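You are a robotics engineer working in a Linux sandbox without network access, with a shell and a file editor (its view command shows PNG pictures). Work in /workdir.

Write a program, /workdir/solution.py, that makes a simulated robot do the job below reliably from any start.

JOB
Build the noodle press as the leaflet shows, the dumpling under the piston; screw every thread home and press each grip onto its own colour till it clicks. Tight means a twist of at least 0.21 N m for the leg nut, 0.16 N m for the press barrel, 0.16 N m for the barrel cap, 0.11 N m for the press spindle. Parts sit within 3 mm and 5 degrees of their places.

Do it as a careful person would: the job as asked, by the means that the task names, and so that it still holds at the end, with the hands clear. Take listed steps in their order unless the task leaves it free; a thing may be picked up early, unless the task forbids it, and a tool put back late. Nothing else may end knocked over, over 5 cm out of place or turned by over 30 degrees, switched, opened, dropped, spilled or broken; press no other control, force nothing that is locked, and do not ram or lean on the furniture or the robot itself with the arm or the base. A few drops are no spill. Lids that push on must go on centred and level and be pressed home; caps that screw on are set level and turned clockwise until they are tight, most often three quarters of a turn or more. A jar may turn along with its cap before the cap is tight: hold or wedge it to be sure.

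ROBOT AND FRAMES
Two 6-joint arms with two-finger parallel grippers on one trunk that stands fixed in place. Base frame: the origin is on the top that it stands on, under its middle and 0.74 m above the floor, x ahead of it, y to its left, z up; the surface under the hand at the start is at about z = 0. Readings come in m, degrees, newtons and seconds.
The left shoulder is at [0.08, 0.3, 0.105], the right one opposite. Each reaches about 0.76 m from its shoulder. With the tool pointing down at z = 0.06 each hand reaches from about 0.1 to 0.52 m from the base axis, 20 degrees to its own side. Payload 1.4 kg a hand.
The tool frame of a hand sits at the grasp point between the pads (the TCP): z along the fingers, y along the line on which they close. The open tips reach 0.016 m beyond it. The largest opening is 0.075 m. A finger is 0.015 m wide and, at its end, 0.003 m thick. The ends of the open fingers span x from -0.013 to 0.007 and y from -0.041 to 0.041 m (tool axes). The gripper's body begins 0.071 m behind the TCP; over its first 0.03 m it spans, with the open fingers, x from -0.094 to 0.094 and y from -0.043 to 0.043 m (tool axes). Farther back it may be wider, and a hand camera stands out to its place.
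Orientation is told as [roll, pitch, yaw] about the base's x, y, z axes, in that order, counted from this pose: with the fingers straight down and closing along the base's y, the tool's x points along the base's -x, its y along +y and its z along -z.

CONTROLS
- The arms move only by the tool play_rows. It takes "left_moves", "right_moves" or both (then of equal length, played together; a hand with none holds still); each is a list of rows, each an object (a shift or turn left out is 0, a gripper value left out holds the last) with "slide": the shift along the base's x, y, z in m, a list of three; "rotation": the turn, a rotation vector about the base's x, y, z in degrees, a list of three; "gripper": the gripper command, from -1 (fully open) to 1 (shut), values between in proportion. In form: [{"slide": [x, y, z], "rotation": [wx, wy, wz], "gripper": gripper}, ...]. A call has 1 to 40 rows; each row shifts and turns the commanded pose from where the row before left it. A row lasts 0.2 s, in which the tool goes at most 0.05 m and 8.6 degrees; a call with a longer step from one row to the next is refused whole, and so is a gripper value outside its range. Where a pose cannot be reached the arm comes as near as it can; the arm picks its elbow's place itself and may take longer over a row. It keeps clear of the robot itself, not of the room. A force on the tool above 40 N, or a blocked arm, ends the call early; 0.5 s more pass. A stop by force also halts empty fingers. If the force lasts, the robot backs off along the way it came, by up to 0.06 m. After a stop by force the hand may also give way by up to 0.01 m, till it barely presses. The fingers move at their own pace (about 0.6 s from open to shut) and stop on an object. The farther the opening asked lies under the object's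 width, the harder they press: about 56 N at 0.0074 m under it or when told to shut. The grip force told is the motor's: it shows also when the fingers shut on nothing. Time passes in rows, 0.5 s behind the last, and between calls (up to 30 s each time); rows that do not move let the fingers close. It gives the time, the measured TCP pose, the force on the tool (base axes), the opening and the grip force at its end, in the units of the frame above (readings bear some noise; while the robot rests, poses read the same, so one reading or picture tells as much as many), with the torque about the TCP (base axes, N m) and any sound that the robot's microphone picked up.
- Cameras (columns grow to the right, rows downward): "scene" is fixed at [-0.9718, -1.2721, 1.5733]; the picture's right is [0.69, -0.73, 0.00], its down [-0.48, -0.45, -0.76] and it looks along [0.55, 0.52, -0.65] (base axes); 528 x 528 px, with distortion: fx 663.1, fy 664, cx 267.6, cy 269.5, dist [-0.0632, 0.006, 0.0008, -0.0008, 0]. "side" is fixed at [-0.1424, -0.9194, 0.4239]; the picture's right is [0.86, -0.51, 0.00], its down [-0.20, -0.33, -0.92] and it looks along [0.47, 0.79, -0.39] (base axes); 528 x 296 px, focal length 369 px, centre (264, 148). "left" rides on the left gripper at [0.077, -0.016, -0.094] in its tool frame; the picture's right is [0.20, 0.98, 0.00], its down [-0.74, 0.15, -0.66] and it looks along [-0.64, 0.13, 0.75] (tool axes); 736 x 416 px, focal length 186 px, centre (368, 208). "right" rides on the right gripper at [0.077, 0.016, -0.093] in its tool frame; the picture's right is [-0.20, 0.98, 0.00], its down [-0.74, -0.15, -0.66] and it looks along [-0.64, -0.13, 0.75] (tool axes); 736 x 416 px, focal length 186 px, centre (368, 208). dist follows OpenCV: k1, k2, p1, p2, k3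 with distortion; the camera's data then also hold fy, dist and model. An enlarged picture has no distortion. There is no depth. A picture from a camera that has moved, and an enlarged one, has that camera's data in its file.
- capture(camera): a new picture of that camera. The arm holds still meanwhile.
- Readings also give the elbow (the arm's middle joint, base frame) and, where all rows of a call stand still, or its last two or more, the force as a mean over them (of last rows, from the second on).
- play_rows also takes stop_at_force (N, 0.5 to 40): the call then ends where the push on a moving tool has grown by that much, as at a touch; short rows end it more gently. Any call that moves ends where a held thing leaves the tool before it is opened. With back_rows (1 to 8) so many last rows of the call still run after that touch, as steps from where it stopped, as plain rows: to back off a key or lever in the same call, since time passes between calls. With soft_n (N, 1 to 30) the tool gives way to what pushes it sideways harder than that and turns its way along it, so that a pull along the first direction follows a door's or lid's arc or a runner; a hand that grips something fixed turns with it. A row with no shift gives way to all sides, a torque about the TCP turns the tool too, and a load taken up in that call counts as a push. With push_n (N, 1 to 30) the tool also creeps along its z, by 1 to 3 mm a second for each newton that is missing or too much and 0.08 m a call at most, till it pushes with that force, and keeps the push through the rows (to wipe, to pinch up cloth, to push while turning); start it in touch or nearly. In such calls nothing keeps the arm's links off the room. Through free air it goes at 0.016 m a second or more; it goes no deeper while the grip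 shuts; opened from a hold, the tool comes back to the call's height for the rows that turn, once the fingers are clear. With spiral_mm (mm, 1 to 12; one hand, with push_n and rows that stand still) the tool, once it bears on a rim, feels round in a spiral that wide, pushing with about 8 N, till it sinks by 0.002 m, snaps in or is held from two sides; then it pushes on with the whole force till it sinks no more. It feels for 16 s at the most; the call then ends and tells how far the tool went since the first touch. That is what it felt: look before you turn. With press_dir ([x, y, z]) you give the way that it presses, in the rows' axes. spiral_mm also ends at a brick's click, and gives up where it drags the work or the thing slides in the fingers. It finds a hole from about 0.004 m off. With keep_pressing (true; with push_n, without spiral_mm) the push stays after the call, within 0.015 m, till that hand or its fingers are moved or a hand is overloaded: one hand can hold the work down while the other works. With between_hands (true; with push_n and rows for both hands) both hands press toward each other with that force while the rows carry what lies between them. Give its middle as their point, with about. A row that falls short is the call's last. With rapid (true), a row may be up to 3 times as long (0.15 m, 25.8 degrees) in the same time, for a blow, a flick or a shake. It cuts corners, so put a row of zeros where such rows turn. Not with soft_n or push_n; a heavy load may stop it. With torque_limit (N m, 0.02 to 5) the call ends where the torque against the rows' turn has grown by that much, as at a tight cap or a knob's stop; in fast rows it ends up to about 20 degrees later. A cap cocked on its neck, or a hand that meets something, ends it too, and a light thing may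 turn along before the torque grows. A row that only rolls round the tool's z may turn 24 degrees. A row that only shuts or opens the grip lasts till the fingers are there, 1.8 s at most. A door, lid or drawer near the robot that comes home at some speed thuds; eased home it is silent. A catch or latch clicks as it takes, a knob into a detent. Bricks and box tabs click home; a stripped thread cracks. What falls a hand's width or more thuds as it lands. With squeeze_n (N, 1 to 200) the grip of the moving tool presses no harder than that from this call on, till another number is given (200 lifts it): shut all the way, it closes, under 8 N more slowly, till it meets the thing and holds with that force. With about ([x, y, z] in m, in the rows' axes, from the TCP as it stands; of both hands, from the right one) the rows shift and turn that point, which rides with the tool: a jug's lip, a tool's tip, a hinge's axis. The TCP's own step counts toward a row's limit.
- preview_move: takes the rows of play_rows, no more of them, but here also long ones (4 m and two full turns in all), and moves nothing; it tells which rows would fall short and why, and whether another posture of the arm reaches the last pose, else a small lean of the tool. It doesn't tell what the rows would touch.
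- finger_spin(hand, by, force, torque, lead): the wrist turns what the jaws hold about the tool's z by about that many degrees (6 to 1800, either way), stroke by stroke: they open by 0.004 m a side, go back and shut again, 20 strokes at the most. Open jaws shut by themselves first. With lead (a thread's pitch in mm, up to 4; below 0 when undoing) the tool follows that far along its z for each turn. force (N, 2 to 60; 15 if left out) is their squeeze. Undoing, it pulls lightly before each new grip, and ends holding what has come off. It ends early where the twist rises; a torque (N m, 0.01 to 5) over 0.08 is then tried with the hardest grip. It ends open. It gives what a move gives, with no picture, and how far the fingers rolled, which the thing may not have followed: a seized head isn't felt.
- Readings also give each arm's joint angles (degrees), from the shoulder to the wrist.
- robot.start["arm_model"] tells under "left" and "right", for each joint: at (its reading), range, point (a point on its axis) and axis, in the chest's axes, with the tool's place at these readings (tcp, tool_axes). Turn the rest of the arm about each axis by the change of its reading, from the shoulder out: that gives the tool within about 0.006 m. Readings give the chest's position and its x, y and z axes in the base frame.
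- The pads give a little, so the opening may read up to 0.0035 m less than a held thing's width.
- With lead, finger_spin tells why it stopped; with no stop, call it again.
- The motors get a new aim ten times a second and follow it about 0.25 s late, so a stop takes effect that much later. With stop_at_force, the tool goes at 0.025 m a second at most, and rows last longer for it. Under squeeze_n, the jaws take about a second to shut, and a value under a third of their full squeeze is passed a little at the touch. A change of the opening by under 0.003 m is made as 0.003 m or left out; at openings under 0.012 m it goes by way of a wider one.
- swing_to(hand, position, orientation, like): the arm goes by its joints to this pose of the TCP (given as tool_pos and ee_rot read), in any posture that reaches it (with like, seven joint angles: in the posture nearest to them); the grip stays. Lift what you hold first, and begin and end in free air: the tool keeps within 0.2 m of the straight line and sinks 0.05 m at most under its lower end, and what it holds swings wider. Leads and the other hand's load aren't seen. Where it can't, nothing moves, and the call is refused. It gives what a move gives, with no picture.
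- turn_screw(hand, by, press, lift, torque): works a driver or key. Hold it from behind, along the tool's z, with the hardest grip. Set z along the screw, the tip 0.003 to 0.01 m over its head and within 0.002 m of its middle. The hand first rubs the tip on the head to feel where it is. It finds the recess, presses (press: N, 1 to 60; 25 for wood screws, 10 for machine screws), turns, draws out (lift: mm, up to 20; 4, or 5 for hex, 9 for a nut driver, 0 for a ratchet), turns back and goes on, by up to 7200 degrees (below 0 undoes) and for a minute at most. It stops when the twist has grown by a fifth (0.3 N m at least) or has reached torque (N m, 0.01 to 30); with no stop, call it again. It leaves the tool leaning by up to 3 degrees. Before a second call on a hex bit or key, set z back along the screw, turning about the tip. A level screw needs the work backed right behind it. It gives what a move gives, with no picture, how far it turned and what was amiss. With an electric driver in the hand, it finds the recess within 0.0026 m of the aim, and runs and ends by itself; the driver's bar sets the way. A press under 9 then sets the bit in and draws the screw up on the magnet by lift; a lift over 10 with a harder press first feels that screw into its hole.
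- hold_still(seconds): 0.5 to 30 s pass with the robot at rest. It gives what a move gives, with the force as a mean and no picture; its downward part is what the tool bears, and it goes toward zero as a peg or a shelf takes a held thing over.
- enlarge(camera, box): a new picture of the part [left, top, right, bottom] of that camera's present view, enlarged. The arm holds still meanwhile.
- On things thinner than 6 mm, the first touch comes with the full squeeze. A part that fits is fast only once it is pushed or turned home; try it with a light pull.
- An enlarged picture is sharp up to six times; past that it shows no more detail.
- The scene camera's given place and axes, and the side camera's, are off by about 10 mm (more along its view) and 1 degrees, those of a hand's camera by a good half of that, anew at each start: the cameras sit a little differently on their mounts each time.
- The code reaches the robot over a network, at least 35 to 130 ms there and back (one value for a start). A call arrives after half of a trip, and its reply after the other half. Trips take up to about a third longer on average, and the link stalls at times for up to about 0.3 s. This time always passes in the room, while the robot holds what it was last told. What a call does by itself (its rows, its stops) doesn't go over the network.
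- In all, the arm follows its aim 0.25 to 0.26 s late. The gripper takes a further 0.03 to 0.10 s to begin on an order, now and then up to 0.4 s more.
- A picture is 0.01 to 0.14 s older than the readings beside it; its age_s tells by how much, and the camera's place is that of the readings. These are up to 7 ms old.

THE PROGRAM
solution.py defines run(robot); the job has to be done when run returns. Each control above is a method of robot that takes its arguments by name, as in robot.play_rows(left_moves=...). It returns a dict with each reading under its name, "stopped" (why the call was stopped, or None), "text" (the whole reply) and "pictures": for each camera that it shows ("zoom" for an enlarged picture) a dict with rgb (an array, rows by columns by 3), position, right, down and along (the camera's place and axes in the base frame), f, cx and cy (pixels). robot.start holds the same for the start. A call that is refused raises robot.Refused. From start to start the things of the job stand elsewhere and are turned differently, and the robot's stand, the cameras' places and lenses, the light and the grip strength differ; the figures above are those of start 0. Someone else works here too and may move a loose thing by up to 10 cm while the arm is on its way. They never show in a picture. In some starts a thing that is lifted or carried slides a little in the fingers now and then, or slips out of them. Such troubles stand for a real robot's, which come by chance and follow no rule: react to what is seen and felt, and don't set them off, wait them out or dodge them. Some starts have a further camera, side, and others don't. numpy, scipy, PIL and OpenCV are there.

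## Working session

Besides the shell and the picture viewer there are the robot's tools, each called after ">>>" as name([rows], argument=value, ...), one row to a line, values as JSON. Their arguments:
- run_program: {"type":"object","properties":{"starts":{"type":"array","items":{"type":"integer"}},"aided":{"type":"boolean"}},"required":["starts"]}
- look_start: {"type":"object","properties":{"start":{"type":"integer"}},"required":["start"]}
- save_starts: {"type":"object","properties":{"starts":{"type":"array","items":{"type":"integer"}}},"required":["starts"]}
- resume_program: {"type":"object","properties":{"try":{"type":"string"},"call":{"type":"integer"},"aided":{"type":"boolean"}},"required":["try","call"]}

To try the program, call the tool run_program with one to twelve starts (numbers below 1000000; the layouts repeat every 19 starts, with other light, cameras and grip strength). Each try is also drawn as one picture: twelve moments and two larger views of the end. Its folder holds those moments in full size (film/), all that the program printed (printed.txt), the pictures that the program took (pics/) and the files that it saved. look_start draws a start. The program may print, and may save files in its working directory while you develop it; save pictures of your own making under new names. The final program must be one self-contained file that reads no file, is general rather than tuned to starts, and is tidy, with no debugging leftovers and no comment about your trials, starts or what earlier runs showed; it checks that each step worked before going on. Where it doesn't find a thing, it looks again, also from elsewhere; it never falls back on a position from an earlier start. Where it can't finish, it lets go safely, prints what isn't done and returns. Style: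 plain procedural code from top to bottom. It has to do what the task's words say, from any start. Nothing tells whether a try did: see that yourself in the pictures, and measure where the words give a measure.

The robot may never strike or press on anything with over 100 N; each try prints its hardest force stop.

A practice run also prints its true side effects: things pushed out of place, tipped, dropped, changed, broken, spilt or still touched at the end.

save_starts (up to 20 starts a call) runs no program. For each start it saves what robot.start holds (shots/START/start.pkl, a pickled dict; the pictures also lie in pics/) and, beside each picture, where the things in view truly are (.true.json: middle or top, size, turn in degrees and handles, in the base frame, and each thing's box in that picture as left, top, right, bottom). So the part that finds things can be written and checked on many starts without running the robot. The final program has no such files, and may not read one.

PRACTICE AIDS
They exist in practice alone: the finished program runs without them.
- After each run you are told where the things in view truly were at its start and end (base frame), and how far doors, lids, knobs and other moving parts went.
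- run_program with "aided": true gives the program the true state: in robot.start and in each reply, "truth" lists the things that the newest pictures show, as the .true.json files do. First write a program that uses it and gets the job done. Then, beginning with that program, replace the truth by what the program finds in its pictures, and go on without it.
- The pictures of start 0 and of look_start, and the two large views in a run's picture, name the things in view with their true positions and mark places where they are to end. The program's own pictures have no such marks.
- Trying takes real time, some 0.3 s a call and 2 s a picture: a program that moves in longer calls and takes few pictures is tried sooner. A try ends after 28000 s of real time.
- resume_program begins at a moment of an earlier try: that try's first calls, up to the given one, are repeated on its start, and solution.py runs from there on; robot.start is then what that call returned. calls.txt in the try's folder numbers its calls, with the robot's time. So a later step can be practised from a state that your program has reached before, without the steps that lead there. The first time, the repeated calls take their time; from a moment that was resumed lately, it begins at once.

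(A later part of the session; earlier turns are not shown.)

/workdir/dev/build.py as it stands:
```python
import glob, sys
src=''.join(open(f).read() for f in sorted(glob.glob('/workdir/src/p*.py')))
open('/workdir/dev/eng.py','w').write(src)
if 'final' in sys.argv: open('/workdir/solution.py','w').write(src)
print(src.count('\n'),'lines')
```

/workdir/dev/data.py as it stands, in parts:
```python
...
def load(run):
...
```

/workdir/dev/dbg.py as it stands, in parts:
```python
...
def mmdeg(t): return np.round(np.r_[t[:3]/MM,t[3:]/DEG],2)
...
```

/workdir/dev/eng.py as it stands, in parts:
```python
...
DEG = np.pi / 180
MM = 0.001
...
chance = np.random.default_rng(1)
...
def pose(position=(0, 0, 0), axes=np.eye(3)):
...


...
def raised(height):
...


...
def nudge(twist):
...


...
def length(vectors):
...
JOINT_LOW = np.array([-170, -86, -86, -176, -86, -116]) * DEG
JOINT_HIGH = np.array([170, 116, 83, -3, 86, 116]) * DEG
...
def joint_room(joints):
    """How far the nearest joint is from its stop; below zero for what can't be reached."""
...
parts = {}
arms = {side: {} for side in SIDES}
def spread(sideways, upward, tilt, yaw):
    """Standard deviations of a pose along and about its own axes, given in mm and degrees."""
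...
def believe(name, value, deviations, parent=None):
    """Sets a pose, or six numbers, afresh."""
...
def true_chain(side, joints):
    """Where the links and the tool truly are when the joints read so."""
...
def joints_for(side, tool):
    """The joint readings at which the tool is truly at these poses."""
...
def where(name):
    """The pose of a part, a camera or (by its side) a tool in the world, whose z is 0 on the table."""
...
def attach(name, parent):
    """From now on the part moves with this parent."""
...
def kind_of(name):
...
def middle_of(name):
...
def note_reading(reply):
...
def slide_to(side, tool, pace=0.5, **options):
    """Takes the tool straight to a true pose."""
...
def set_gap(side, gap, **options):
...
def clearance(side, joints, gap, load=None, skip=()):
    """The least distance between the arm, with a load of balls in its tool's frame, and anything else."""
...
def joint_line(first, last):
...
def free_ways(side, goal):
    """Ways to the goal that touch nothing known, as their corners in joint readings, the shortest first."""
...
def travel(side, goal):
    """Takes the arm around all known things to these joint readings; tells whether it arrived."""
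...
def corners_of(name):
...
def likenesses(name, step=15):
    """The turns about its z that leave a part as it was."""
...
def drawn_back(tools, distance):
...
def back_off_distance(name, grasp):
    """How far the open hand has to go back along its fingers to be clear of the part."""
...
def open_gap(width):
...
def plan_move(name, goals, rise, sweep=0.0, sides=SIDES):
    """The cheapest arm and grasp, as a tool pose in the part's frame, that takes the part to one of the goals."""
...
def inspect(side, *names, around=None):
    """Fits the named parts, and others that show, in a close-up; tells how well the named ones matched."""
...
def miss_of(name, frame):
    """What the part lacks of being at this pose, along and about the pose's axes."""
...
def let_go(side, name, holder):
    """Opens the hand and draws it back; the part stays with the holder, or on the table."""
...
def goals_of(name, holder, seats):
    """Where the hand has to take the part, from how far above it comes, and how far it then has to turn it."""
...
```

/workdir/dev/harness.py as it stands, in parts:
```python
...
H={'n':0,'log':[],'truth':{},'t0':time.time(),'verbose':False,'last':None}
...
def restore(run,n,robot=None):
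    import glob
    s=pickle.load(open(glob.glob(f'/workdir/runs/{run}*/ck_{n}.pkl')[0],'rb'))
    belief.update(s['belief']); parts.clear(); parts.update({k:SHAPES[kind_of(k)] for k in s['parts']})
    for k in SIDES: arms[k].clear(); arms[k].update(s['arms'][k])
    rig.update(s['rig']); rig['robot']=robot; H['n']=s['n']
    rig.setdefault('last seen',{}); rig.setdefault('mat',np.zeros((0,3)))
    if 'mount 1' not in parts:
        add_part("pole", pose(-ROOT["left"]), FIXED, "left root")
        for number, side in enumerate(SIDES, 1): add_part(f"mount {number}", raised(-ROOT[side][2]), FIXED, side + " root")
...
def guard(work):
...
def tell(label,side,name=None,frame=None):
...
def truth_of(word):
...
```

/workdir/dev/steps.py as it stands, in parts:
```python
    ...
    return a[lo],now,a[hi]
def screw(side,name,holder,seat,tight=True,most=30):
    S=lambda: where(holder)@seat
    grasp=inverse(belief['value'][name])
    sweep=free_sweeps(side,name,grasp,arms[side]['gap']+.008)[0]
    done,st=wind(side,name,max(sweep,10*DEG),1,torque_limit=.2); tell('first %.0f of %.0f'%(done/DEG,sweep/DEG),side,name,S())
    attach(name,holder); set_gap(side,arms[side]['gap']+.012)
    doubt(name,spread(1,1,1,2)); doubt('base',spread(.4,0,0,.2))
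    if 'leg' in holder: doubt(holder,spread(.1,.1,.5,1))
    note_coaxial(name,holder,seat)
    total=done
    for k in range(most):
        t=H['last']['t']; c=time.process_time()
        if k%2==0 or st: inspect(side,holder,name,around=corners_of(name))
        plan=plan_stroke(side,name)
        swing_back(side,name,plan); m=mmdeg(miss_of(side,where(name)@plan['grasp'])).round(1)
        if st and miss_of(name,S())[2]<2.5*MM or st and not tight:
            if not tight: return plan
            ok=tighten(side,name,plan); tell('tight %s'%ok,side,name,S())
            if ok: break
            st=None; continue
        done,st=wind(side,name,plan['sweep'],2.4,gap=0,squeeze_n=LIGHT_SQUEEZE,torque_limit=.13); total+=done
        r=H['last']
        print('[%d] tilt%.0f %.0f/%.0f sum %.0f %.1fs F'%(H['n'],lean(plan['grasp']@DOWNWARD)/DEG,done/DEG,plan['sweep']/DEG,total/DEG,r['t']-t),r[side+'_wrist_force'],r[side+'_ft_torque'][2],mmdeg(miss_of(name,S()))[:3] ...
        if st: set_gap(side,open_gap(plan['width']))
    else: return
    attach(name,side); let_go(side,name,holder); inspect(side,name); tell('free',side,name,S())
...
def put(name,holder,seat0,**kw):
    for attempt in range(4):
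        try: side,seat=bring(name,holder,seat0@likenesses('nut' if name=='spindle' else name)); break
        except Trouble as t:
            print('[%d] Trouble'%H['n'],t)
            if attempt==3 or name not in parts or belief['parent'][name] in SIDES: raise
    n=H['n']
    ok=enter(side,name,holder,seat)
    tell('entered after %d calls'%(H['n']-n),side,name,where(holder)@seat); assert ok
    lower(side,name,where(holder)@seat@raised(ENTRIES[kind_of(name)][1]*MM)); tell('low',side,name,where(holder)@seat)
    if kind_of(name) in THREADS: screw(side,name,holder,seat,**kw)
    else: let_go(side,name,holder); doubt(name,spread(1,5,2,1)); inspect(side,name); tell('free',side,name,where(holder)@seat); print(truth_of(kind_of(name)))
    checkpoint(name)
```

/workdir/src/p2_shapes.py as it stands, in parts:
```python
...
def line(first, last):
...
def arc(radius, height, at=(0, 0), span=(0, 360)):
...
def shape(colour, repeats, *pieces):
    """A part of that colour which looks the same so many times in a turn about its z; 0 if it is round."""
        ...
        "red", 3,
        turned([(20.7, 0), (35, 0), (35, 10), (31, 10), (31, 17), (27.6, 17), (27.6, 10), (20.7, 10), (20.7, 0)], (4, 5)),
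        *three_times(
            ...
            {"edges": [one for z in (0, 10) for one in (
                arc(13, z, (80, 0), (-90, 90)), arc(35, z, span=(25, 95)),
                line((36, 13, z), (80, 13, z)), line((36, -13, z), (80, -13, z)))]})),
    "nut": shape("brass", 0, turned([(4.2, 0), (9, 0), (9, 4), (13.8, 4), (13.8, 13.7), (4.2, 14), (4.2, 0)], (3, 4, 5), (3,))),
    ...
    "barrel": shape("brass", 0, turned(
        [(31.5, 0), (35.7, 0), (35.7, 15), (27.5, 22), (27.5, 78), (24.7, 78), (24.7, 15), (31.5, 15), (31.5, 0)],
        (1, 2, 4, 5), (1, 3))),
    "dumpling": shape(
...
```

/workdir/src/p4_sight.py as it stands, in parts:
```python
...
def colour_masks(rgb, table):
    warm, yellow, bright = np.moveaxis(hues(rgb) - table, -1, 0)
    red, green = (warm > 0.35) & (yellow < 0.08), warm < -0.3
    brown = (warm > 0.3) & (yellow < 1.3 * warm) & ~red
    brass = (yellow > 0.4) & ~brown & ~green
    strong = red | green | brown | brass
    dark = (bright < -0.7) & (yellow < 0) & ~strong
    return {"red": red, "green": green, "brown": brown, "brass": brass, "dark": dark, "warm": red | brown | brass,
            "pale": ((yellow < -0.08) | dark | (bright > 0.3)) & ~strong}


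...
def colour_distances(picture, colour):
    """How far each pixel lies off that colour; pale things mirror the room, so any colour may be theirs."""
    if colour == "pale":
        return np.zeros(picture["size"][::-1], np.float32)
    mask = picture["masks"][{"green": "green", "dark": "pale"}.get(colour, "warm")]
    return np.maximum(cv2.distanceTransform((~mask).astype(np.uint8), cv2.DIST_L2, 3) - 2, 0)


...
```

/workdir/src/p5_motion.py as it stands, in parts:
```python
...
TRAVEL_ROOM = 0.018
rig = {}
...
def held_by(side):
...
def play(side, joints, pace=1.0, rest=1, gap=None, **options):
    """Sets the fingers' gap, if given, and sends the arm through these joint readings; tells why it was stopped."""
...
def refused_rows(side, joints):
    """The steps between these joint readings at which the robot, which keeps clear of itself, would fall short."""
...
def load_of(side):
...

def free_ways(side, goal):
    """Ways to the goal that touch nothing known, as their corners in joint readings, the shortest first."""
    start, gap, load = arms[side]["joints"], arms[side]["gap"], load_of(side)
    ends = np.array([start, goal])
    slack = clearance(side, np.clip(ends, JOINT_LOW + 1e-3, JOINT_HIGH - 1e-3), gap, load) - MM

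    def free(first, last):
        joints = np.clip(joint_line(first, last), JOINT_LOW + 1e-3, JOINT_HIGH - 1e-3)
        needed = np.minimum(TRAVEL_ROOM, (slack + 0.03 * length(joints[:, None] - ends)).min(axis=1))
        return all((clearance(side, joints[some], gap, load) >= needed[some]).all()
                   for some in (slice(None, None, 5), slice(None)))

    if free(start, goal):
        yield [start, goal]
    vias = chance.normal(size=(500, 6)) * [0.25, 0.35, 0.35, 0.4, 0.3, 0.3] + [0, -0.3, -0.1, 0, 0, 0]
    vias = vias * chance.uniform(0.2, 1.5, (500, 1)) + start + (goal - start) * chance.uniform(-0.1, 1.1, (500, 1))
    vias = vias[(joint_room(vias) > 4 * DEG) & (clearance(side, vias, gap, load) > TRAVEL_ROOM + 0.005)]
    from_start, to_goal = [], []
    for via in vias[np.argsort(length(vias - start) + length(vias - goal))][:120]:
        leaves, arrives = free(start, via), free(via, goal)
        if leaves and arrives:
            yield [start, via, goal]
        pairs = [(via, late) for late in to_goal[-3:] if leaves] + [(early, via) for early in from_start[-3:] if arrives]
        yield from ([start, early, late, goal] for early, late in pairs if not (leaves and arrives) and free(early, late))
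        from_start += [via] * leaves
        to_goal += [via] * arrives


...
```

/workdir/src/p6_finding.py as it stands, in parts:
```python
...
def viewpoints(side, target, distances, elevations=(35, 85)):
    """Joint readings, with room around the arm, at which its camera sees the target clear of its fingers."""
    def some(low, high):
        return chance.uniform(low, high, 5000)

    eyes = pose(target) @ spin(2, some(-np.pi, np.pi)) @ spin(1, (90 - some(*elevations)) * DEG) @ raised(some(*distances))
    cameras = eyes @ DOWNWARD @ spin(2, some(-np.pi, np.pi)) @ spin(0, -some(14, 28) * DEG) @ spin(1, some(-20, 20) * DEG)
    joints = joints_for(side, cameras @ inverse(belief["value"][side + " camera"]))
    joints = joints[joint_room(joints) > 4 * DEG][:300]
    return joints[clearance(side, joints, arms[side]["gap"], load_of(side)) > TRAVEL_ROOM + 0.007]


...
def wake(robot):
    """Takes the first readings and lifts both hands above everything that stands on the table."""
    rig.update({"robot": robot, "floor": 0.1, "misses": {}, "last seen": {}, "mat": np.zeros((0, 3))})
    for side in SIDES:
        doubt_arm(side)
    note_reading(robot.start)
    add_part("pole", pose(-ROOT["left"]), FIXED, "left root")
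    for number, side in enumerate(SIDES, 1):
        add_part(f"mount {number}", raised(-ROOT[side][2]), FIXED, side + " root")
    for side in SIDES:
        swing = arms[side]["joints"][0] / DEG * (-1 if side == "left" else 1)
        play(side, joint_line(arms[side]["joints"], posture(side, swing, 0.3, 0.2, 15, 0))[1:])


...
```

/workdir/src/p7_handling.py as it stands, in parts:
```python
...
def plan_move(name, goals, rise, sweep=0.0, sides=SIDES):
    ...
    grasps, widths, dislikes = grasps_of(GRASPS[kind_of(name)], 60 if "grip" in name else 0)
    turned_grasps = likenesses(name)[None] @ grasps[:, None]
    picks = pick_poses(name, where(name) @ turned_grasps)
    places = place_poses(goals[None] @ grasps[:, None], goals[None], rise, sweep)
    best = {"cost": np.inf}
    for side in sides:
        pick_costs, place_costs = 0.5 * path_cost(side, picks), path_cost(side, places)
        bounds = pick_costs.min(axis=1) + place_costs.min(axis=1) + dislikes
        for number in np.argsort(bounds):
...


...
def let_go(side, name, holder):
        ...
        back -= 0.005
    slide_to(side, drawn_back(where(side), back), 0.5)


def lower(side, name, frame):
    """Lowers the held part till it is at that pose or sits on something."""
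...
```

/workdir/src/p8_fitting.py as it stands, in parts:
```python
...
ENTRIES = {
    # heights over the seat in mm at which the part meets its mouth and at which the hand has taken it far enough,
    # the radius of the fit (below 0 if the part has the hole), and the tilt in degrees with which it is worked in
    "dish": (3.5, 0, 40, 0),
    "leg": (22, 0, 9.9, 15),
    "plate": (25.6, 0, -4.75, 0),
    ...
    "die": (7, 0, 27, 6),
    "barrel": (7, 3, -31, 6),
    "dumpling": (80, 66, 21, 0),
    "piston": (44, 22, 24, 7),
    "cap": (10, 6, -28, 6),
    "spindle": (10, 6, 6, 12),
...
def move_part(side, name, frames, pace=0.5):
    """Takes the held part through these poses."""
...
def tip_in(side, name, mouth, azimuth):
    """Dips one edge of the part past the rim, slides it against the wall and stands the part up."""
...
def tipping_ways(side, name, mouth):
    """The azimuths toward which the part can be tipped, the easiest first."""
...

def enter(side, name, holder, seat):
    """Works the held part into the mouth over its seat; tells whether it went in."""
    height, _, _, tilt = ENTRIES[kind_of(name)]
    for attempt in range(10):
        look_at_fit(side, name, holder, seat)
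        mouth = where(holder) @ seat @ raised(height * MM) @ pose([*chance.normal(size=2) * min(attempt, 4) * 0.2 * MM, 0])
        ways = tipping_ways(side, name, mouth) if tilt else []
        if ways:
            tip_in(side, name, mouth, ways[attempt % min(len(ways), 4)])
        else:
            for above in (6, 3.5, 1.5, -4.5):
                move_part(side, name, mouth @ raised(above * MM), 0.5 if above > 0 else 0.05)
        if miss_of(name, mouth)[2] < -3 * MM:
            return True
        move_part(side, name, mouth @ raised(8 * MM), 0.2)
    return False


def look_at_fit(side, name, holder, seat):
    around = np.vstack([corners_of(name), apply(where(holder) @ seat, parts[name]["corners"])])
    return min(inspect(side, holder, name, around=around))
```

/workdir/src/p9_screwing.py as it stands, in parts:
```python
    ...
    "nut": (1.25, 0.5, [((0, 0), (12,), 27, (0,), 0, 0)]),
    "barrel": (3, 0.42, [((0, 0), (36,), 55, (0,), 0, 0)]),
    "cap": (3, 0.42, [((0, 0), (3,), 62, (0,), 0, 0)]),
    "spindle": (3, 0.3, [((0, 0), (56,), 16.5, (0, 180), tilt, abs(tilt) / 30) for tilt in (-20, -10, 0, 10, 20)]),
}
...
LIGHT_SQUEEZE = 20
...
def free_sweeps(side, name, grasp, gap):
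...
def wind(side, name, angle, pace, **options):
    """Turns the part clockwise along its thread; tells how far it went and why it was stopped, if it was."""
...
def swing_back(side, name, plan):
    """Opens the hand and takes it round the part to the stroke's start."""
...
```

View /workdir/pics/a.png

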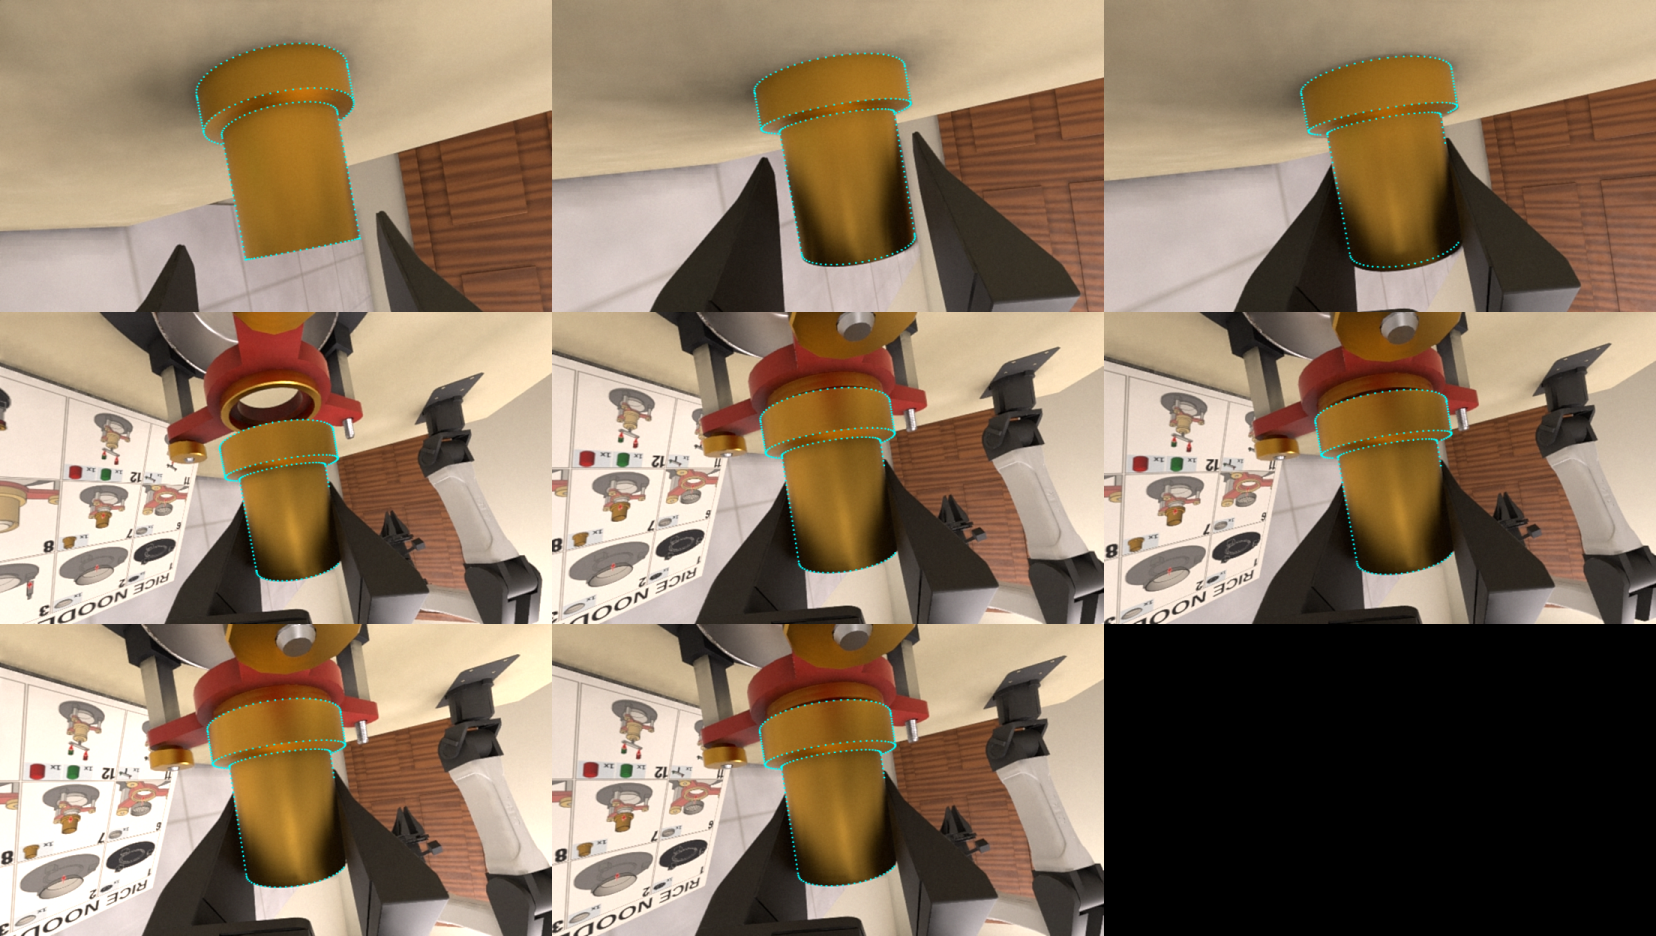

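```bash
cd /workdir; python - <<'E'
p='src/p2_shapes.py'; s=open(p).read()
s=s.replace('''[(31.5, 0), (35.7, 0), (35.7, 15), (27.5, 22), (27.5, 78), (24.7, 78), (24.7, 15), (31.5, 15), (31.5, 0)],
        (1, 2, 4, 5), (1, 3))''','''[(31.5, 0), (35.6, 0), (35.6, 17.1), (27.5, 19.1), (27.5, 78), (24.7, 78), (24.7, 15), (31.5, 15), (31.5, 0)],
        (1, 2, 3, 4, 5), (1, 3))''')
s=s.replace('(35, 0), (35, 10), (31, 10), (31, 17)','(39, 0), (39, 10), (31.3, 10), (31.3, 17)').replace('arc(35, z, span=(25, 95))','arc(39, z, span=(23, 97))').replace('line((36, 13, z), (80, 13, z)), line((36, -13, z)','line((38, 13, z), (80, 13, z)), line((38, -13, z)')
open(p,'w').write(s)
p='src/p4_sight.py'; s=open(p).read()
s=s.replace('''"warm": red | brown | brass,
            "pale": ((yellow < -0.08) | dark | (bright > 0.3)) & ~strong}''','''"warm": red | brown | brass,
            "pale": ((yellow < -0.08) | dark | (bright > 0.3)) & ~strong, "shiny": red | brown | brass | (bright < -1.2)}''')
s=s.replace('{"green": "green", "dark": "pale"}','{"green": "green", "dark": "pale", "brass": "shiny"}')
open(p,'w').write(s)
p='src/p8_fitting.py'; s=open(p).read()
s=s.replace('"barrel": (7, 3, -31, 6)','"barrel": (7, 5.6, -31, 6)')
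s=s.replace('''    height, _, _, tilt = ENTRIES[kind_of(name)]''','''    height, enough, _, tilt = ENTRIES[kind_of(name)]''')
s=s.replace('''if miss_of(name, mouth)[2] < -3 * MM:''','''if miss_of(name, mouth)[2] < -min(3, (height - enough) / 3) * MM:''')
open(p,'w').write(s)
E
python dev/build.py
cat > solution.py <<'E'
import sys; sys.path.insert(0,'/workdir/dev')
from steps import *
def work(robot):
    restore('040',600,robot); die=where('die')
    restore('040',636,robot); side='right'; H['show']=1; note_reading(robot.start); del parts['nut 3']
    believe('die',die,spread(2,.2,.1,1))
    put('die','plate',raised(.010))
    put('barrel','plate',raised(.010),tight=False,most=10)
run=guard(work)
E
```

```text
1842 lines
```

>>> resume_program(try="040_start0", call=636, aided=true)

```text
start 0: the program ran to its end; ended at 1013 s after 88 calls; force stops 0; side effects: none; picture: runs/042_start0/film.png
truly, at the start (base frame, m): press base middle [0.271, -0.11, 0.018], turned -90.0 degrees; noodle dish middle [0.197, 0.315, 0.014], turned 89.0 degrees; press leg middle [0.377, -0.289, 0.054], turned -90.0 degrees; press leg middle [0.377, -0.339, 0.054], turned -90.0 degrees; press leg middle [0.377, -0.389, 0.054], turned -90.0 degrees; press top plate middle [0.161, 0.113, 0.009], turned -107.0 degrees; noodle die middle [0.176, -0.401, 0.008], turned -166.0 degrees; rice dumpling middle [0.484, 0.149, 0.02], turned 95.0 degrees; press piston middle [0.246, -0.279, 0.015], turned -157.0 degrees; leg nut middle [0.416, -0.161, 0.007], turned 70.0 degrees; leg nut middle [0.004, -0.213, 0.007], turned 132.0 degrees; leg nut middle [0.032, -0.11, 0.007], turned -141.0 degrees; press barrel middle [0.343, 0.299, 0.039], turned 100.0 degrees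; barrel cap middle [0.2, -0.536, 0.014], turned -172.0 degrees; press spindle middle [0.377, -0.449, 0.046], turned 0.0 degrees; red spindle grip middle [0.272, -0.39, 0.011], turned -85.0 degrees
truly, at the end (base frame, m): press base middle [0.271, -0.109, 0.018], turned -90.0 degrees; noodle dish middle [0.272, -0.111, 0.028], turned 84.0 degrees; press leg middle [0.231, -0.179, 0.062], turned -31.0 degrees; press leg middle [0.351, -0.109, 0.062], turned -93.0 degrees; press leg middle [0.23, -0.04, 0.062], turned -60.0 degrees; press top plate middle [0.29, -0.109, 0.092], turned -90.0 degrees; noodle die middle [0.27, -0.11, 0.102], turned -31.0 degrees; rice dumpling middle [0.484, 0.149, 0.02], turned 95.0 degrees; press piston middle [0.246, -0.279, 0.015], turned -157.0 degrees; leg nut middle [0.232, -0.179, 0.101], turned 117.0 degrees; leg nut middle [0.351, -0.109, 0.101], turned 71.0 degrees; leg nut middle [0.275, 0.108, 0.007], turned -131.0 degrees; press barrel middle [0.27, -0.11, 0.133], turned 121.0 degrees; barrel cap middle [0.2, -0.536, 0.014], turned -172.0 degrees; press spindle middle [0.378, -0.449, 0.046], turned -1.0 degrees; red spindle grip middle [0.272, -0.39, 0.011], turned -85.0 degrees
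[638] take die right cost 0.83 placing 0.63 tilt 15
   [642] spindle 0.89 die 0.78 cap 0.86 red grip 0.88 green grip 0.87 rack 0.75
   [643] die 0.87
   [649] die 0.94
   [653] die 0.93
   [656] die 0.85
   [660] plate 0.89 die 0.71
[666] t921 entered after 7 calls F [-2.4 -2.  -0.8] T [ 0.01 -0.03  0.02] gap 52.4/56N [-0.3 -1.2  2.   0.5  0.6 -0.3]
[667] t922 low F [-1.4 -2.   3.7] T [0.04 0.05 0.04] gap 52.4/55N [-0.3 -1.   1.5  0.7  0.6 -0.3]
   [670] die 0.92
[670] t926 free F [-1.3  0.4 -1.7] T [ 0.01 -0.04  0.  ] gap 64.4/0N [ 0.2 -0.7  0.1 -0.1  0.1 -0.2]
[([0.27, -0.109, 0.102], -31.0, 0, [0.094, 0.109])]
== [670] die  sim 926 real 50 (waiting 47)
[670] take barrel right cost 4.93 placing 1.36 tilt 53
   [673] barrel 0.93 dumpling 0.64
   [674] barrel 0.73
   [679] barrel 0.72
   [685] barrel 0.85
   [687] barrel 0.80
   [689] plate 0.90 barrel 0.75
[695] t953 entered after 7 calls F [-1.9 -8.6 12.1] T [-0.31  0.3   0.12] gap 53.7/56N [-0.3  1.8  5.5 -0.3 -0.4 -0.4]
[696] t954 low F [ -3.1 -11.2  14.7] T [-0.21  0.34  0.09] gap 53.7/56N [-0.3  2.   5.1 -0.2 -0.3 -0.6]
[697] t957 first 104 of 105 F [-3.1 -3.5 -0.4] T [ 0.18 -0.26  0.05] gap 53.7/56N [   4.    -1.     7.1   -2.6   -2.5 -104.1]
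   [699] plate 0.84 barrel 0.73
[704] tilt0 238/240 sum 342 10.9s F [1.7, 1.4, 2.7] 0.08 [0.3 0.1 3.6] hand [ 1.7  0.8 -0.2] [(145.0, 0, 0.098)]
[709] tilt0 232/235 sum 574 10.9s F [-0.3, 0.9, 2.7] 0.06 [0.3 0.1 1.6] hand [-1.  -0.   0.1] [(-86.0, 0, 0.097)]
   [710] plate 0.93 barrel 0.95
[713] tilt0 231/235 sum 805 10.4s F [0.7, 0.5, 0.6] 0.05 [ 0.1 -0.2  0.7] hand [1.1 0.5 0.1] [(43.0, 0, 0.096)]
[715] tilt0 230/235 sum 1035 8.9s F [-1.2, -0.3, 2.8] 0.05 [ 0.1 -0.2 -1.2] hand [0.7 2.1 0.4] [(171.0, 0, 0.094)]
   [716] plate 0.91 barrel 0.97
   [721] stopped in row 7 (right hand): the torque grew by the amount asked; the commanded pose is now the measured one
[721] tilt0 62/235 sum 1097 10.1s F [-0.5, 1.5, 0.6] -0.28 [ 0.1 -0.3 -0.7] hand [ 0.1 -0.2 -0.2] [(119.0, 0, 0.094)]
   [723] plate 0.91 barrel 0.91
== [724] barrel  sim 1013 real 175 (waiting 168)
== [724] end  sim 1013 real 175 (waiting 168)
```

```bash
cd /workdir; python - <<'E'
p='src/p9_screwing.py'; s=open(p).read()
s=s.replace('"barrel": (3, 0.42','"barrel": (2, 0.42').replace('"cap": (3, 0.42','"cap": (2, 0.42').replace('"spindle": (3, 0.3','"spindle": (2, 0.3')
open(p,'w').write(s)
p='src/p8_fitting.py'; s=open(p).read()
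s=s.replace('"cap": (10, 6, -28, 6)','"cap": (10, 8, -28, 6)').replace('"dumpling": (80, 66, 21, 0)','"dumpling": (75, 61, 21, 0)').replace('"piston": (44, 22, 24, 7)','"piston": (39, 18, 24, 7)')
open(p,'w').write(s)
p='dev/steps.py'; s=open(p).read()
s=s.replace('''    sweep=free_sweeps(side,name,grasp,arms[side]['gap']+.008)[0]
    done,st=wind(side,name,max(sweep,10*DEG),1,torque_limit=.2); tell('first %.0f of %.0f'%(done/DEG,sweep/DEG),side,name,S())
    attach(name,holder); set_gap(side,arms[side]['gap']+.012)
''','''    done,st=0,None
    if first:
        sweep=free_sweeps(side,name,grasp,arms[side]['gap']+.008)[0]
        done,st=wind(side,name,max(sweep,10*DEG),1,torque_limit=.2); tell('first %.0f of %.0f'%(done/DEG,sweep/DEG),side,name,S())
        attach(name,holder); set_gap(side,arms[side]['gap']+.012)
    else: let_go(side,name,holder)
''').replace('tight=True,most=30):','tight=True,most=30,first=False,probe=0):')
s=s.replace('''        swing_back(side,name,plan); m=''','''        if k==0 and not first:
            print('travel',travel(side,joints_for(side,drawn_back(where(name)@plan['grasp'],.03)))); set_gap(side,open_gap(plan['width'])); inspect(side,holder,name,around=corners_of(name)); tell('loose',side,name,S())
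            slide_to(side,where(name)@plan['grasp'],.4)
        swing_back(side,name,plan); m=''')
s=s.replace('''            if not tight: return plan
''','''            if probe:
                set_gap(side,0,squeeze_n=200)
                for i in range(12):
                    d,_=wind(side,name,5*DEG,.3); print('   probe %.1f twist %.2f'%(d/DEG,arms[side]['twist']),[t[1] for t in truth_of(kind_of(name)) if length(t[0]-middle_of(name))<.04],[t[1] for t in truth_of('base')])
                    if arms[side]['twist']>probe: break
                break
            if not tight: return plan
''')
s=s.replace('squeeze_n=LIGHT_SQUEEZE','squeeze_n=min(20,max(9,.54/plan["width"]))')
open(p,'w').write(s)
E
python dev/build.py
cat > solution.py <<'E'
import sys; sys.path.insert(0,'/workdir/dev')
from steps import *
def work(robot):
    restore('040',600,robot); die=where('die')
    restore('040',636,robot); side='right'; H['show']=1; note_reading(robot.start); del parts['nut 3']
    believe('die',die,spread(2,.2,.1,1))
    put('die','plate',raised(.010))
    put('barrel','plate',raised(.010),probe=.8)
    put('dumpling','barrel',raised(.003))
    put('piston','barrel',raised(.039))
    put('cap','barrel',raised(.068),probe=.8)
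run=guard(work)
E
```

```text
1842 lines
```

>>> resume_program(try="040_start0", call=636, aided=true)

```text
start 0: the program ran to its end; ended at 1058 s after 121 calls; force stops 0; side effects: none; picture: runs/043_start0/film.png
truly, at the start (base frame, m): press base middle [0.271, -0.11, 0.018], turned -90.0 degrees; noodle dish middle [0.197, 0.315, 0.014], turned 89.0 degrees; press leg middle [0.377, -0.289, 0.054], turned -90.0 degrees; press leg middle [0.377, -0.339, 0.054], turned -90.0 degrees; press leg middle [0.377, -0.389, 0.054], turned -90.0 degrees; press top plate middle [0.161, 0.113, 0.009], turned -107.0 degrees; noodle die middle [0.176, -0.401, 0.008], turned -166.0 degrees; rice dumpling middle [0.484, 0.149, 0.02], turned 95.0 degrees; press piston middle [0.246, -0.279, 0.015], turned -157.0 degrees; leg nut middle [0.416, -0.161, 0.007], turned 70.0 degrees; leg nut middle [0.004, -0.213, 0.007], turned 132.0 degrees; leg nut middle [0.032, -0.11, 0.007], turned -141.0 degrees; press barrel middle [0.343, 0.299, 0.039], turned 100.0 degrees; barrel cap middle [0.2, -0.536, 0.014], turned -172.0 degrees; press spindle middle [0.377, -0.449, 0.046], turned 0.0 degrees; red spindle grip middle [0.272, -0.39, 0.011], turned -85.0 degrees
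truly, at the end (base frame, m): press base middle [0.271, -0.109, 0.018], turned -90.0 degrees; noodle dish middle [0.272, -0.111, 0.028], turned 84.0 degrees; press leg middle [0.231, -0.179, 0.062], turned -31.0 degrees; press leg middle [0.351, -0.109, 0.062], turned -93.0 degrees; press leg middle [0.23, -0.04, 0.062], turned -60.0 degrees; press top plate middle [0.29, -0.109, 0.093], turned -90.0 degrees; noodle die middle [0.271, -0.11, 0.102], turned -34.0 degrees; rice dumpling middle [0.484, 0.149, 0.02], turned 95.0 degrees; press piston middle [0.246, -0.279, 0.015], turned -157.0 degrees; leg nut middle [0.232, -0.179, 0.101], turned 117.0 degrees; leg nut middle [0.351, -0.109, 0.101], turned 71.0 degrees; leg nut middle [0.275, 0.108, 0.007], turned -131.0 degrees; press barrel middle [0.27, -0.11, 0.133], turned -16.0 degrees; barrel cap middle [0.2, -0.536, 0.014], turned -172.0 degrees; press spindle middle [0.378, -0.449, 0.046], turned -1.0 degrees; red spindle grip middle [0.272, -0.39, 0.011], turned -85.0 degrees
l 0.95
[731] tilt0 233/235 sum 900 11.4s F [2.3, 1.9, 0.7] 0.09 [ 0.3 -0.1  1.8] hand [-0.  -0.4  0.1] [(-40.0, 0, 0.096)]
[736] tilt0 238/240 sum 1138 10.9s F [2.5, 1.9, -0.2] 0.04 [ 0.3 -0.1  0.5] hand [-0.5 -0.3 -0. ] [(90.0, 0, 0.095)]
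   [737] plate 0.92 barrel 0.97
   [742] stopped in row 9 (right hand): the torque grew by the amount asked; the commanded pose is now the measured one
[742] tilt0 107/235 sum 1245 10.6s F [0.5, 1.4, 2.2] -0.22 [ 0.2 -0.1  0.1] hand [-0.6 -0.1  0.1] [(-6.0, 0, 0.094)]
   [744] plate 0.93 barrel 0.94
   probe 2.1 twist 0.26 [-4.0] [-90.0]
   probe 5.2 twist 0.34 [-9.0] [-90.0]
   probe 5.2 twist 0.36 [-14.0] [-90.0]
   probe 2.0 twist 0.95 [-16.0] [-90.0]
   [753] barrel 0.91
[753] t1049 free F [-2.4 -2.7 -1.9] T [ 0.04 -0.01  0.05] gap 66.5/0N [  0.2  -0.1   0.1  -0.1   0.1 169. ]
== [753] barrel  sim 1049 real 196 (waiting 186)
[753] take dumpling right cost 3.79 placing 1.23 tilt 53
[754] Trouble the way to it is blocked
[754] take dumpling right cost 3.79 placing 1.23 tilt 53
[755] Trouble the way to it is blocked
[755] take dumpling right cost 3.79 placing 1.23 tilt 53
[756] Trouble the way to it is blocked
[756] take dumpling right cost 3.79 placing 1.23 tilt 53
[757] Trouble the way to it is blocked
Traceback (most recent call last):
  File "/workdir/dev/harness.py", line 56, in run
    try: work(robot)
         ~~~~^^^^^^^
  File "solution.py", line 9, in work
    put('dumpling','barrel',raised(.003))
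    ~~~^^^^^^^^^^^^^^^^^^^^^^^^^^^^^^^^^^
  File "/workdir/dev/steps.py", line 92, in put
    try: side,seat=bring(name,holder,seat0@likenesses('nut' if name=='spindle' else name)); break
                   ~~~~~^^^^^^^^^^^^^^^^^^^^^^^^^^^^^^^^^^^^^^^^^^^^^^^^^^^^^^^^^^^^^^^^^^
  File "/workdir/dev/eng.py", line 1841, in bring
    take(name, plan)
    ~~~~^^^^^^^^^^^^
  File "/workdir/dev/steps.py", line 88, in take
    print('[%d] take'%H['n'],name,plan['side'],'cost %.2f placing %.2f tilt %.0f'%(plan['cost'],plan['placing'],lean(plan['grasp']@DOWNWARD)/DEG)); _take(name,plan)
                                                                                                                                                    ~~~~~^^^^^^^^^^^
  File "/workdir/dev/eng.py", line 1523, in take
    approach(name, plan)
    ~~~~~~~~^^^^^^^^^^^^
  File "/workdir/dev/eng.py", line 1509, in approach
    raise Trouble("the way to it is blocked")
eng.Trouble: the way to it is blocked
== [757] end  sim 1058 real 207 (waiting 190)
```

```bash
cd /workdir; head -c 3000 runs/043_start0/printed.txt; cd dev; python - <<'E'
from harness import *
restore('043',753)
eng.permitted=lambda *a: True
eng.refused_rows=lambda *a: []
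name='dumpling'
g=goals_of(name,'barrel',raised(.003)@likenesses(name))
plan=plan_move(name,*g); side=plan['side']; print(plan['cost'],where(name)[:3,3],where('leaflet')[:3,3])
arms[side]['gap']=open_gap(plan['width'])
back=back_off_distance(name,plan['grasp']); print(back)
for b in (0,.025,.05,back):
    q=joints_for(side,drawn_back(where(name)@plan['grasp'],b)); print(q/DEG,clearance(side,q[None],arms[side]['gap']))
print(arms[side]['joints']/DEG,clearance(side,arms[side]['joints'][None],arms[side]['gap']))
t=time.time(); print(next(free_ways(side,q),None),time.time()-t)
print(clearance(side,joint_line(arms[side]['joints'],q),arms[side]['gap'])[::4])
E
```

```text
[638] take die right cost 0.83 placing 0.63 tilt 15
   [642] spindle 0.88 die 0.77 cap 0.88 red grip 0.88 green grip 0.90 rack 0.75
   [643] die 0.89
   [649] die 0.95
   [652] die 0.96
   [655] die 0.82
   [659] plate 0.87 die 0.75
[665] t919 entered after 7 calls F [-3.1 -1.3 -2.4] T [-0.02 -0.03  0.01] gap 52.4/56N [-1.8 -1.   0.9  0.5  0.2 -0.3]
[666] t920 low F [-1.1 -0.3  1.2] T [0.01 0.02 0.04] gap 52.4/56N [-1.8 -1.   0.7  0.5  0.2 -0.3]
   [669] die 0.93
[669] t922 free F [ 1.1  1.  -1.1] T [-0.02 -0.05  0.  ] gap 64.4/0N [-0.6 -0.6 -0.1 -0.1  0.1 -0.3]
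[([0.271, -0.11, 0.102], -31.0, 0, [0.094, 0.109])]
== [669] die  sim 922 real 33 (waiting 30)
[669] take barrel right cost 4.93 placing 1.36 tilt 53
   [672] barrel 0.90 dumpling 0.63
   [673] barrel 0.72
   [678] barrel 0.78
   [684] barrel 0.82
   [686] barrel 0.77
   [688] plate 0.92 barrel 0.77
   [696] plate 0.76 barrel 0.78
[702] t958 entered after 15 calls F [ 0.6 -2.7  4.8] T [-0.09  0.28  0.08] gap 53.7/56N [ 4.5  4.   6.4  0.2 -0.8  0.7]
[703] t959 low F [-0.2 -5.   8.8] T [-0.25  0.44  0.17] gap 53.7/56N [ 5.1  5.3  6.   0.6 -0.9  0.5]
   [706] plate 0.90 barrel 0.61
travel False
   [708] plate 0.91 barrel 0.60
[708] t965 loose F [0.7 1.  0.3] T [ 0.   -0.01 -0.03] gap 68.9/0N [ 4.6  2.1  5.1 -4.4  7.2 -7.8]
[711] tilt30 134/135 sum 134 11.8s F [-1.7, -3.8, -0.8] 0.1 [4.5 2.  4.3] hand [-0.4  0.8  0.3] [(-19.0, 8, 0.092)]
   [716] stopped in row 6 (right hand): the held thing left the tool; the commanded pose is now the measured one
[716] tilt30 71/135 sum 204 9.0s F [0.3, -2.6, -0.3] 0.04 [4.4 2.  4. ] hand [ 2.1  4.2 -0.6] [(-63.0, 0, 0.1)]
   [718] plate 0.76 barrel 0.82
[720] tilt0 230/235 sum 434 7.8s F [0.7, 0.9, 0.9] 0.03 [0.5 0.2 4. ] hand [-0.7 -1.8  0.6] [(66.0, 0, 0.099)]
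[725] tilt0 233/235 sum 667 10.4s F [1.5, 0.5, 3.1] 0.03 [0.5 0.2 2.8] hand [ 0.3 -0.7 -0.2] [(-167.0, 0, 0.097)]
   [726] plate 0.93 barrel 0.95
[731] tilt0 233/235 sum 900 11.4s F [2.3, 1.9, 0.7] 0.09 [ 0.3 -0.1  1.8] hand [-0.  -0.4  0.1] [(-40.0, 0, 0.096)]
[736] tilt0 238/240 sum 1138 10.9s F [2.5, 1.9, -0.2] 0.04 [ 0.3 -0.1  0.5] hand [-0.5 -0.3 -0. ] [(90.0, 0, 0.095)]
   [737] plate 0.92 barrel 0.97
   [742] stopped in row 9 (right hand): the torque grew by the amount asked; the commanded pose is now the measured one
[742] tilt0 107/235 sum 1245 10.6s F [0.5, 1.4, 2.2] -0.22 [ 0.2 -0.1  0.1] hand [-0.6 -0.1  0.1] [(-6.0, 0, 0.094)]
   [744] plate 0.93 barrel 0.94
   probe 2.1 twist 0.26 [-4.0] [-90.0]
   probe 5.2 twist 0.34 [-9.0] [-90.0]
   probe 5.2 twist 0.36 [-14.0] [-90.0]
   probe 2.0 twist 0.95 [-16.0] [-90.0]
   [753] barrel 0.91
[753] t1049 free F [-2.4 -2.7 -1.9] T [ 0.04 -0.01  0.05] gap 66.5/0N [  0.2  -0.1   0.1  -0.1   0.1 169. ]
== [753] barrel  sim 1049 real 196 (waiting 186)
[753] take dumpling right cost 3.79 placing 1.23 tilt 53
[754] Trouble the way to it is blocked
[754] take dumpling right cost 3.79 placing 1.23 tilt 53
[755] Trouble the way to it is blocked
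[755] tak3.7894988286782363 [0.472 0.167 0.002] [ 0.475 -0.153 -0.   ]
0.03932000136979344
[ 46.67   54.172 -34.706 -63.711  -1.256  -4.314] [0.007]
[ 46.708  48.24  -27.941 -64.527  -1.283  -4.341] [0.013]
[ 46.748  42.815 -22.479 -64.549  -1.311  -4.37 ] [0.032]
[ 46.731  45.083 -24.679 -64.623  -1.299  -4.357] [0.023]
[50.267  3.196  2.984 -5.584  0.505 89.538] [-0.001]
None 1.712599277496338
[-0.001 -0.004 -0.008  0.     0.019  0.032  0.021  0.02   0.03   0.03   0.035  0.035  0.035]
```

```bash
cd /workdir; python - <<'E'
p='src/p5_motion.py'; s=open(p).read()
old=s[s.index('def free_ways'):]
new='''def room_at(side, joints):
    """The clearance of the arm with its present grip and load."""
    return clearance(side, np.clip(joints, JOINT_LOW + 1e-3, JOINT_HIGH - 1e-3), arms[side]["gap"], load_of(side))


def way_out(side, joints):
    """Joint readings close by, with more room, that the arm can go to straight from these."""
    for _ in range(3):
        room = room_at(side, joints[None])[0]
        if room > 0.7 * TRAVEL_ROOM:
            return
        twists = chance.normal(size=(200, 6)) * [0.012, 0.008, 0.012, 0.15, 0.15, 0.05] + [0, 0, -0.022, 0, 0, 0]
        ends = joints_for(side, true_chain(side, joints)[6] @ nudge(twists))
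        ends = ends[joint_room(ends) > DEG]
        rooms = room_at(side, np.linspace(joints, ends, 7)[1:])
        worth = np.where(rooms.min(axis=0) > min(room, 3 * MM) - MM, rooms[-1] + 2 * rooms.min(axis=0), -1)
        if not len(ends) or worth.max() == -1:
            return
        joints = ends[worth.argmax()]
        yield joints


def free_ways(side, start, goal, detours=120):
    """Ways to the goal that touch nothing known, as their corners in joint readings, the shortest first."""
    ends = np.array([start, goal])
    slack = room_at(side, ends) - MM

    def free(first, last):
        joints = joint_line(first, last)
        needed = np.minimum(TRAVEL_ROOM, (slack + 0.03 * length(joints[:, None] - ends)).min(axis=1))
        return all((room_at(side, joints[some]) >= needed[some]).all() for some in (slice(None, None, 5), slice(None)))

    if free(start, goal):
        yield [start, goal]
    vias = chance.normal(size=(4 * detours, 6)) * [0.25, 0.35, 0.35, 0.4, 0.3, 0.3] + [0, -0.3, -0.1, 0, 0, 0]
    vias = vias * chance.uniform(0.2, 1.5, (len(vias), 1)) + start + (goal - start) * chance.uniform(-0.1, 1.1, (len(vias), 1))
    vias = vias[(joint_room(vias) > 4 * DEG) & (room_at(side, vias) > TRAVEL_ROOM + 0.005)]
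    from_start, to_goal = [], []
    for via in vias[np.argsort(length(vias - start) + length(vias - goal))][:detours]:
        leaves, arrives = free(start, via), free(via, goal)
        if leaves and arrives:
            yield [start, via, goal]
        pairs = [(via, late) for late in to_goal[-3:] if leaves] + [(early, via) for early in from_start[-3:] if arrives]
        yield from ([start, early, late, goal] for early, late in pairs if not (leaves and arrives) and free(early, late))
        from_start += [via] * leaves
        to_goal += [via] * arrives


def ways_to(side, goal):
    """The straight way if it is free, then ways that first leave and last enter any narrow place."""
    start = arms[side]["joints"]
    yield from free_ways(side, start, goal, 0)
    for _ in range(2):
        out, into = [start, *way_out(side, start)], [goal, *way_out(side, goal)]
        for _, corners in zip(range(12), free_ways(side, out[-1], into[-1])):
            yield out[:-1] + corners + into[-2::-1]


def travel(side, goal):
    """Takes the arm around all known things to these joint readings; tells whether it arrived."""
    for corners in ways_to(side, goal) if joint_room(goal) > 0 else ():
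        legs = list(zip(corners, corners[1:]))
        steps = [np.linspace(*leg, 1 + min(12, 40 // len(legs)))[1:] for leg in legs]
        if not refused_rows(side, np.vstack([corners[0], *steps])):
            stopped = any(play(side, joint_line(*leg)[1:], 0.75 if held_by(side) else 1.0, rest=0) for leg in legs)
            return not stopped and length(arms[side]["joints"] - goal) < 6 * DEG
    return False
'''
s=s.replace(old,new)
open(p,'w').write(s)
p='src/p6_finding.py'; s=open(p).read()
s=s.replace('''joints[clearance(side, joints, arms[side]["gap"], load_of(side)) > TRAVEL_ROOM + 0.007]''','''joints[room_at(side, joints) > TRAVEL_ROOM + 0.007]''')
s=s.replace('''"floor": 0.1, "misses": {}''','''"floor": 0.1, "unrest": 0.0, "misses": {}''')
open(p,'w').write(s)
p='src/p7_handling.py'; s=open(p).read()
s=s.replace('''    turned_grasps = likenesses(name)[None] @ grasps[:, None]
''','''    dislikes += rig["unrest"] * chance.random(len(dislikes))
    turned_grasps = likenesses(name)[None] @ grasps[:, None]
''')
s=s.replace('''        bounds = pick_costs.min(axis=1)''','''        pick_costs += rig["unrest"] * (chance.random(pick_costs.shape[1]) + chance.random())
        bounds = pick_costs.min(axis=1)''')
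open(p,'w').write(s)
p='src/p8_fitting.py'; s=open(p).read()
old=s[s.index('def enter('):s.index('def look_at_fit')]
new='''def enter(side, name, holder, seat):
    """Works the held part into the mouth over its seat; tells whether it went in."""
    height, enough, _, tilt = ENTRIES[kind_of(name)]
    shallow = height - enough < 3.2
    for attempt in range(10):
        look_at_fit(side, name, holder, seat)
        mouth = where(holder) @ seat @ raised(height * MM) @ pose([*chance.normal(size=2) * min(attempt, 4) * 0.2 * MM, 0])
        ways = tipping_ways(side, name, mouth) if tilt and not (shallow and attempt % 2 == 0) else []
        if ways:
            tip_in(side, name, mouth, ways[attempt // (1 + shallow) % min(len(ways), 4)])
        else:
            for above in (6, 3.5, 1.5, -4.5):
                move_part(side, name, mouth @ raised(above * MM), 0.5 if above > 0 else 0.05)
        if shallow:
            look_at_fit(side, name, holder, seat)
        miss = miss_of(name, where(holder) @ seat @ raised(height * MM))
        if miss[2] < -3 * MM or shallow and miss[2] < 0 and length(miss[:2]) < 1.3 * MM:
            return True
        move_part(side, name, mouth @ raised(8 * MM), 0.2)
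    return False


'''
s=s.replace(old,new)
open(p,'w').write(s)
p='dev/harness.py'; s=open(p).read()
s=s.replace("rig.setdefault('last seen',{});","rig.setdefault('last seen',{}); rig.setdefault('unrest',0);")
open(p,'w').write(s)
p='dev/steps.py'; s=open(p).read()
s=s.replace("print('[%d] Trouble'%H['n'],t)","print('[%d] Trouble'%H['n'],t); rig['unrest']+=.5")
s=s.replace("    n=H['n']\n","    n=H['n']; rig['unrest']=0\n")
s+='''
_laf=eng.look_at_fit
def look_at_fit(side,name,holder,seat):
    m=mmdeg(miss_of(name,where(holder)@seat)).round(1)[:5]; r=_laf(side,name,holder,seat)
    print('   fit',m,mmdeg(miss_of(name,where(holder)@seat)).round(1)[:5],H['last'][side+'_wrist_force'],[(t[0][:2],t[2],t[3][0]) for t in truth_of(kind_of(name)) if length(t[0]-middle_of(name))<.04][:1]); return r
eng.look_at_fit=look_at_fit
'''
open(p,'w').write(s)
E
python dev/build.py; cd dev; python - <<'E'
from harness import *
restore('043',753)
eng.permitted=lambda *a: True
eng.refused_rows=lambda *a: []
name='dumpling'
g=goals_of(name,'barrel',raised(.003)@likenesses(name))
plan=plan_move(name,*g); side=plan['side']; 
arms[side]['gap']=open_gap(plan['width'])
q=joints_for(side,drawn_back(where(name)@plan['grasp'],.04))
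for gap in (.056,.0665):
  arms[side]['gap']=gap
  t=time.time(); w=next(ways_to(side,q),None); print(np.array(w)/DEG,room_at(side,np.array(w)),time.time()-t)
E
```

```text
1879 lines
[[ 50.267   3.196   2.984  -5.584   0.505  89.538]
 [ 51.107  -1.085   2.79   -6.766  10.834  85.401]
 [ 54.116  -2.517   1.558 -14.744  13.139  81.977]
 [ 46.732  44.936 -24.533 -64.622  -1.3    -4.358]] [-0.001  0.014  0.031  0.024] 0.6511783599853516
[[ 50.267   3.196   2.984  -5.584   0.505  89.538]
 [ 58.817  -8.154   6.685  -9.752 -12.157  79.398]
 [ 52.512 -11.354   0.917 -18.321 -14.143  69.16 ]
 [ 46.732  44.936 -24.533 -64.622  -1.3    -4.358]] [0.004 0.018 0.035 0.027] 0.6868250370025635
```

```bash
cd /workdir; python - <<'E'
p='src/p7_handling.py'; s=open(p).read()
s=s.replace('''    slide_to(side, drawn_back(where(side), back), 0.5)

''','''    slide_to(side, drawn_back(where(side), back), 0.5)
    get_clear(side)

''')
open(p,'w').write(s)
p='src/p5_motion.py'; s=open(p).read()
s=s.replace('''def free_ways(''','''def get_clear(side):
    for joints in way_out(side, arms[side]["joints"]):
        play(side, joint_line(arms[side]["joints"], joints)[1:], 0.5, rest=0)


def free_ways(''')
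open(p,'w').write(s)
E
python dev/build.py; sed -i "s/put('barrel','plate',raised(.010),probe=.8)/put('barrel','plate',raised(.010))/" solution.py
```

```text
1885 lines
```

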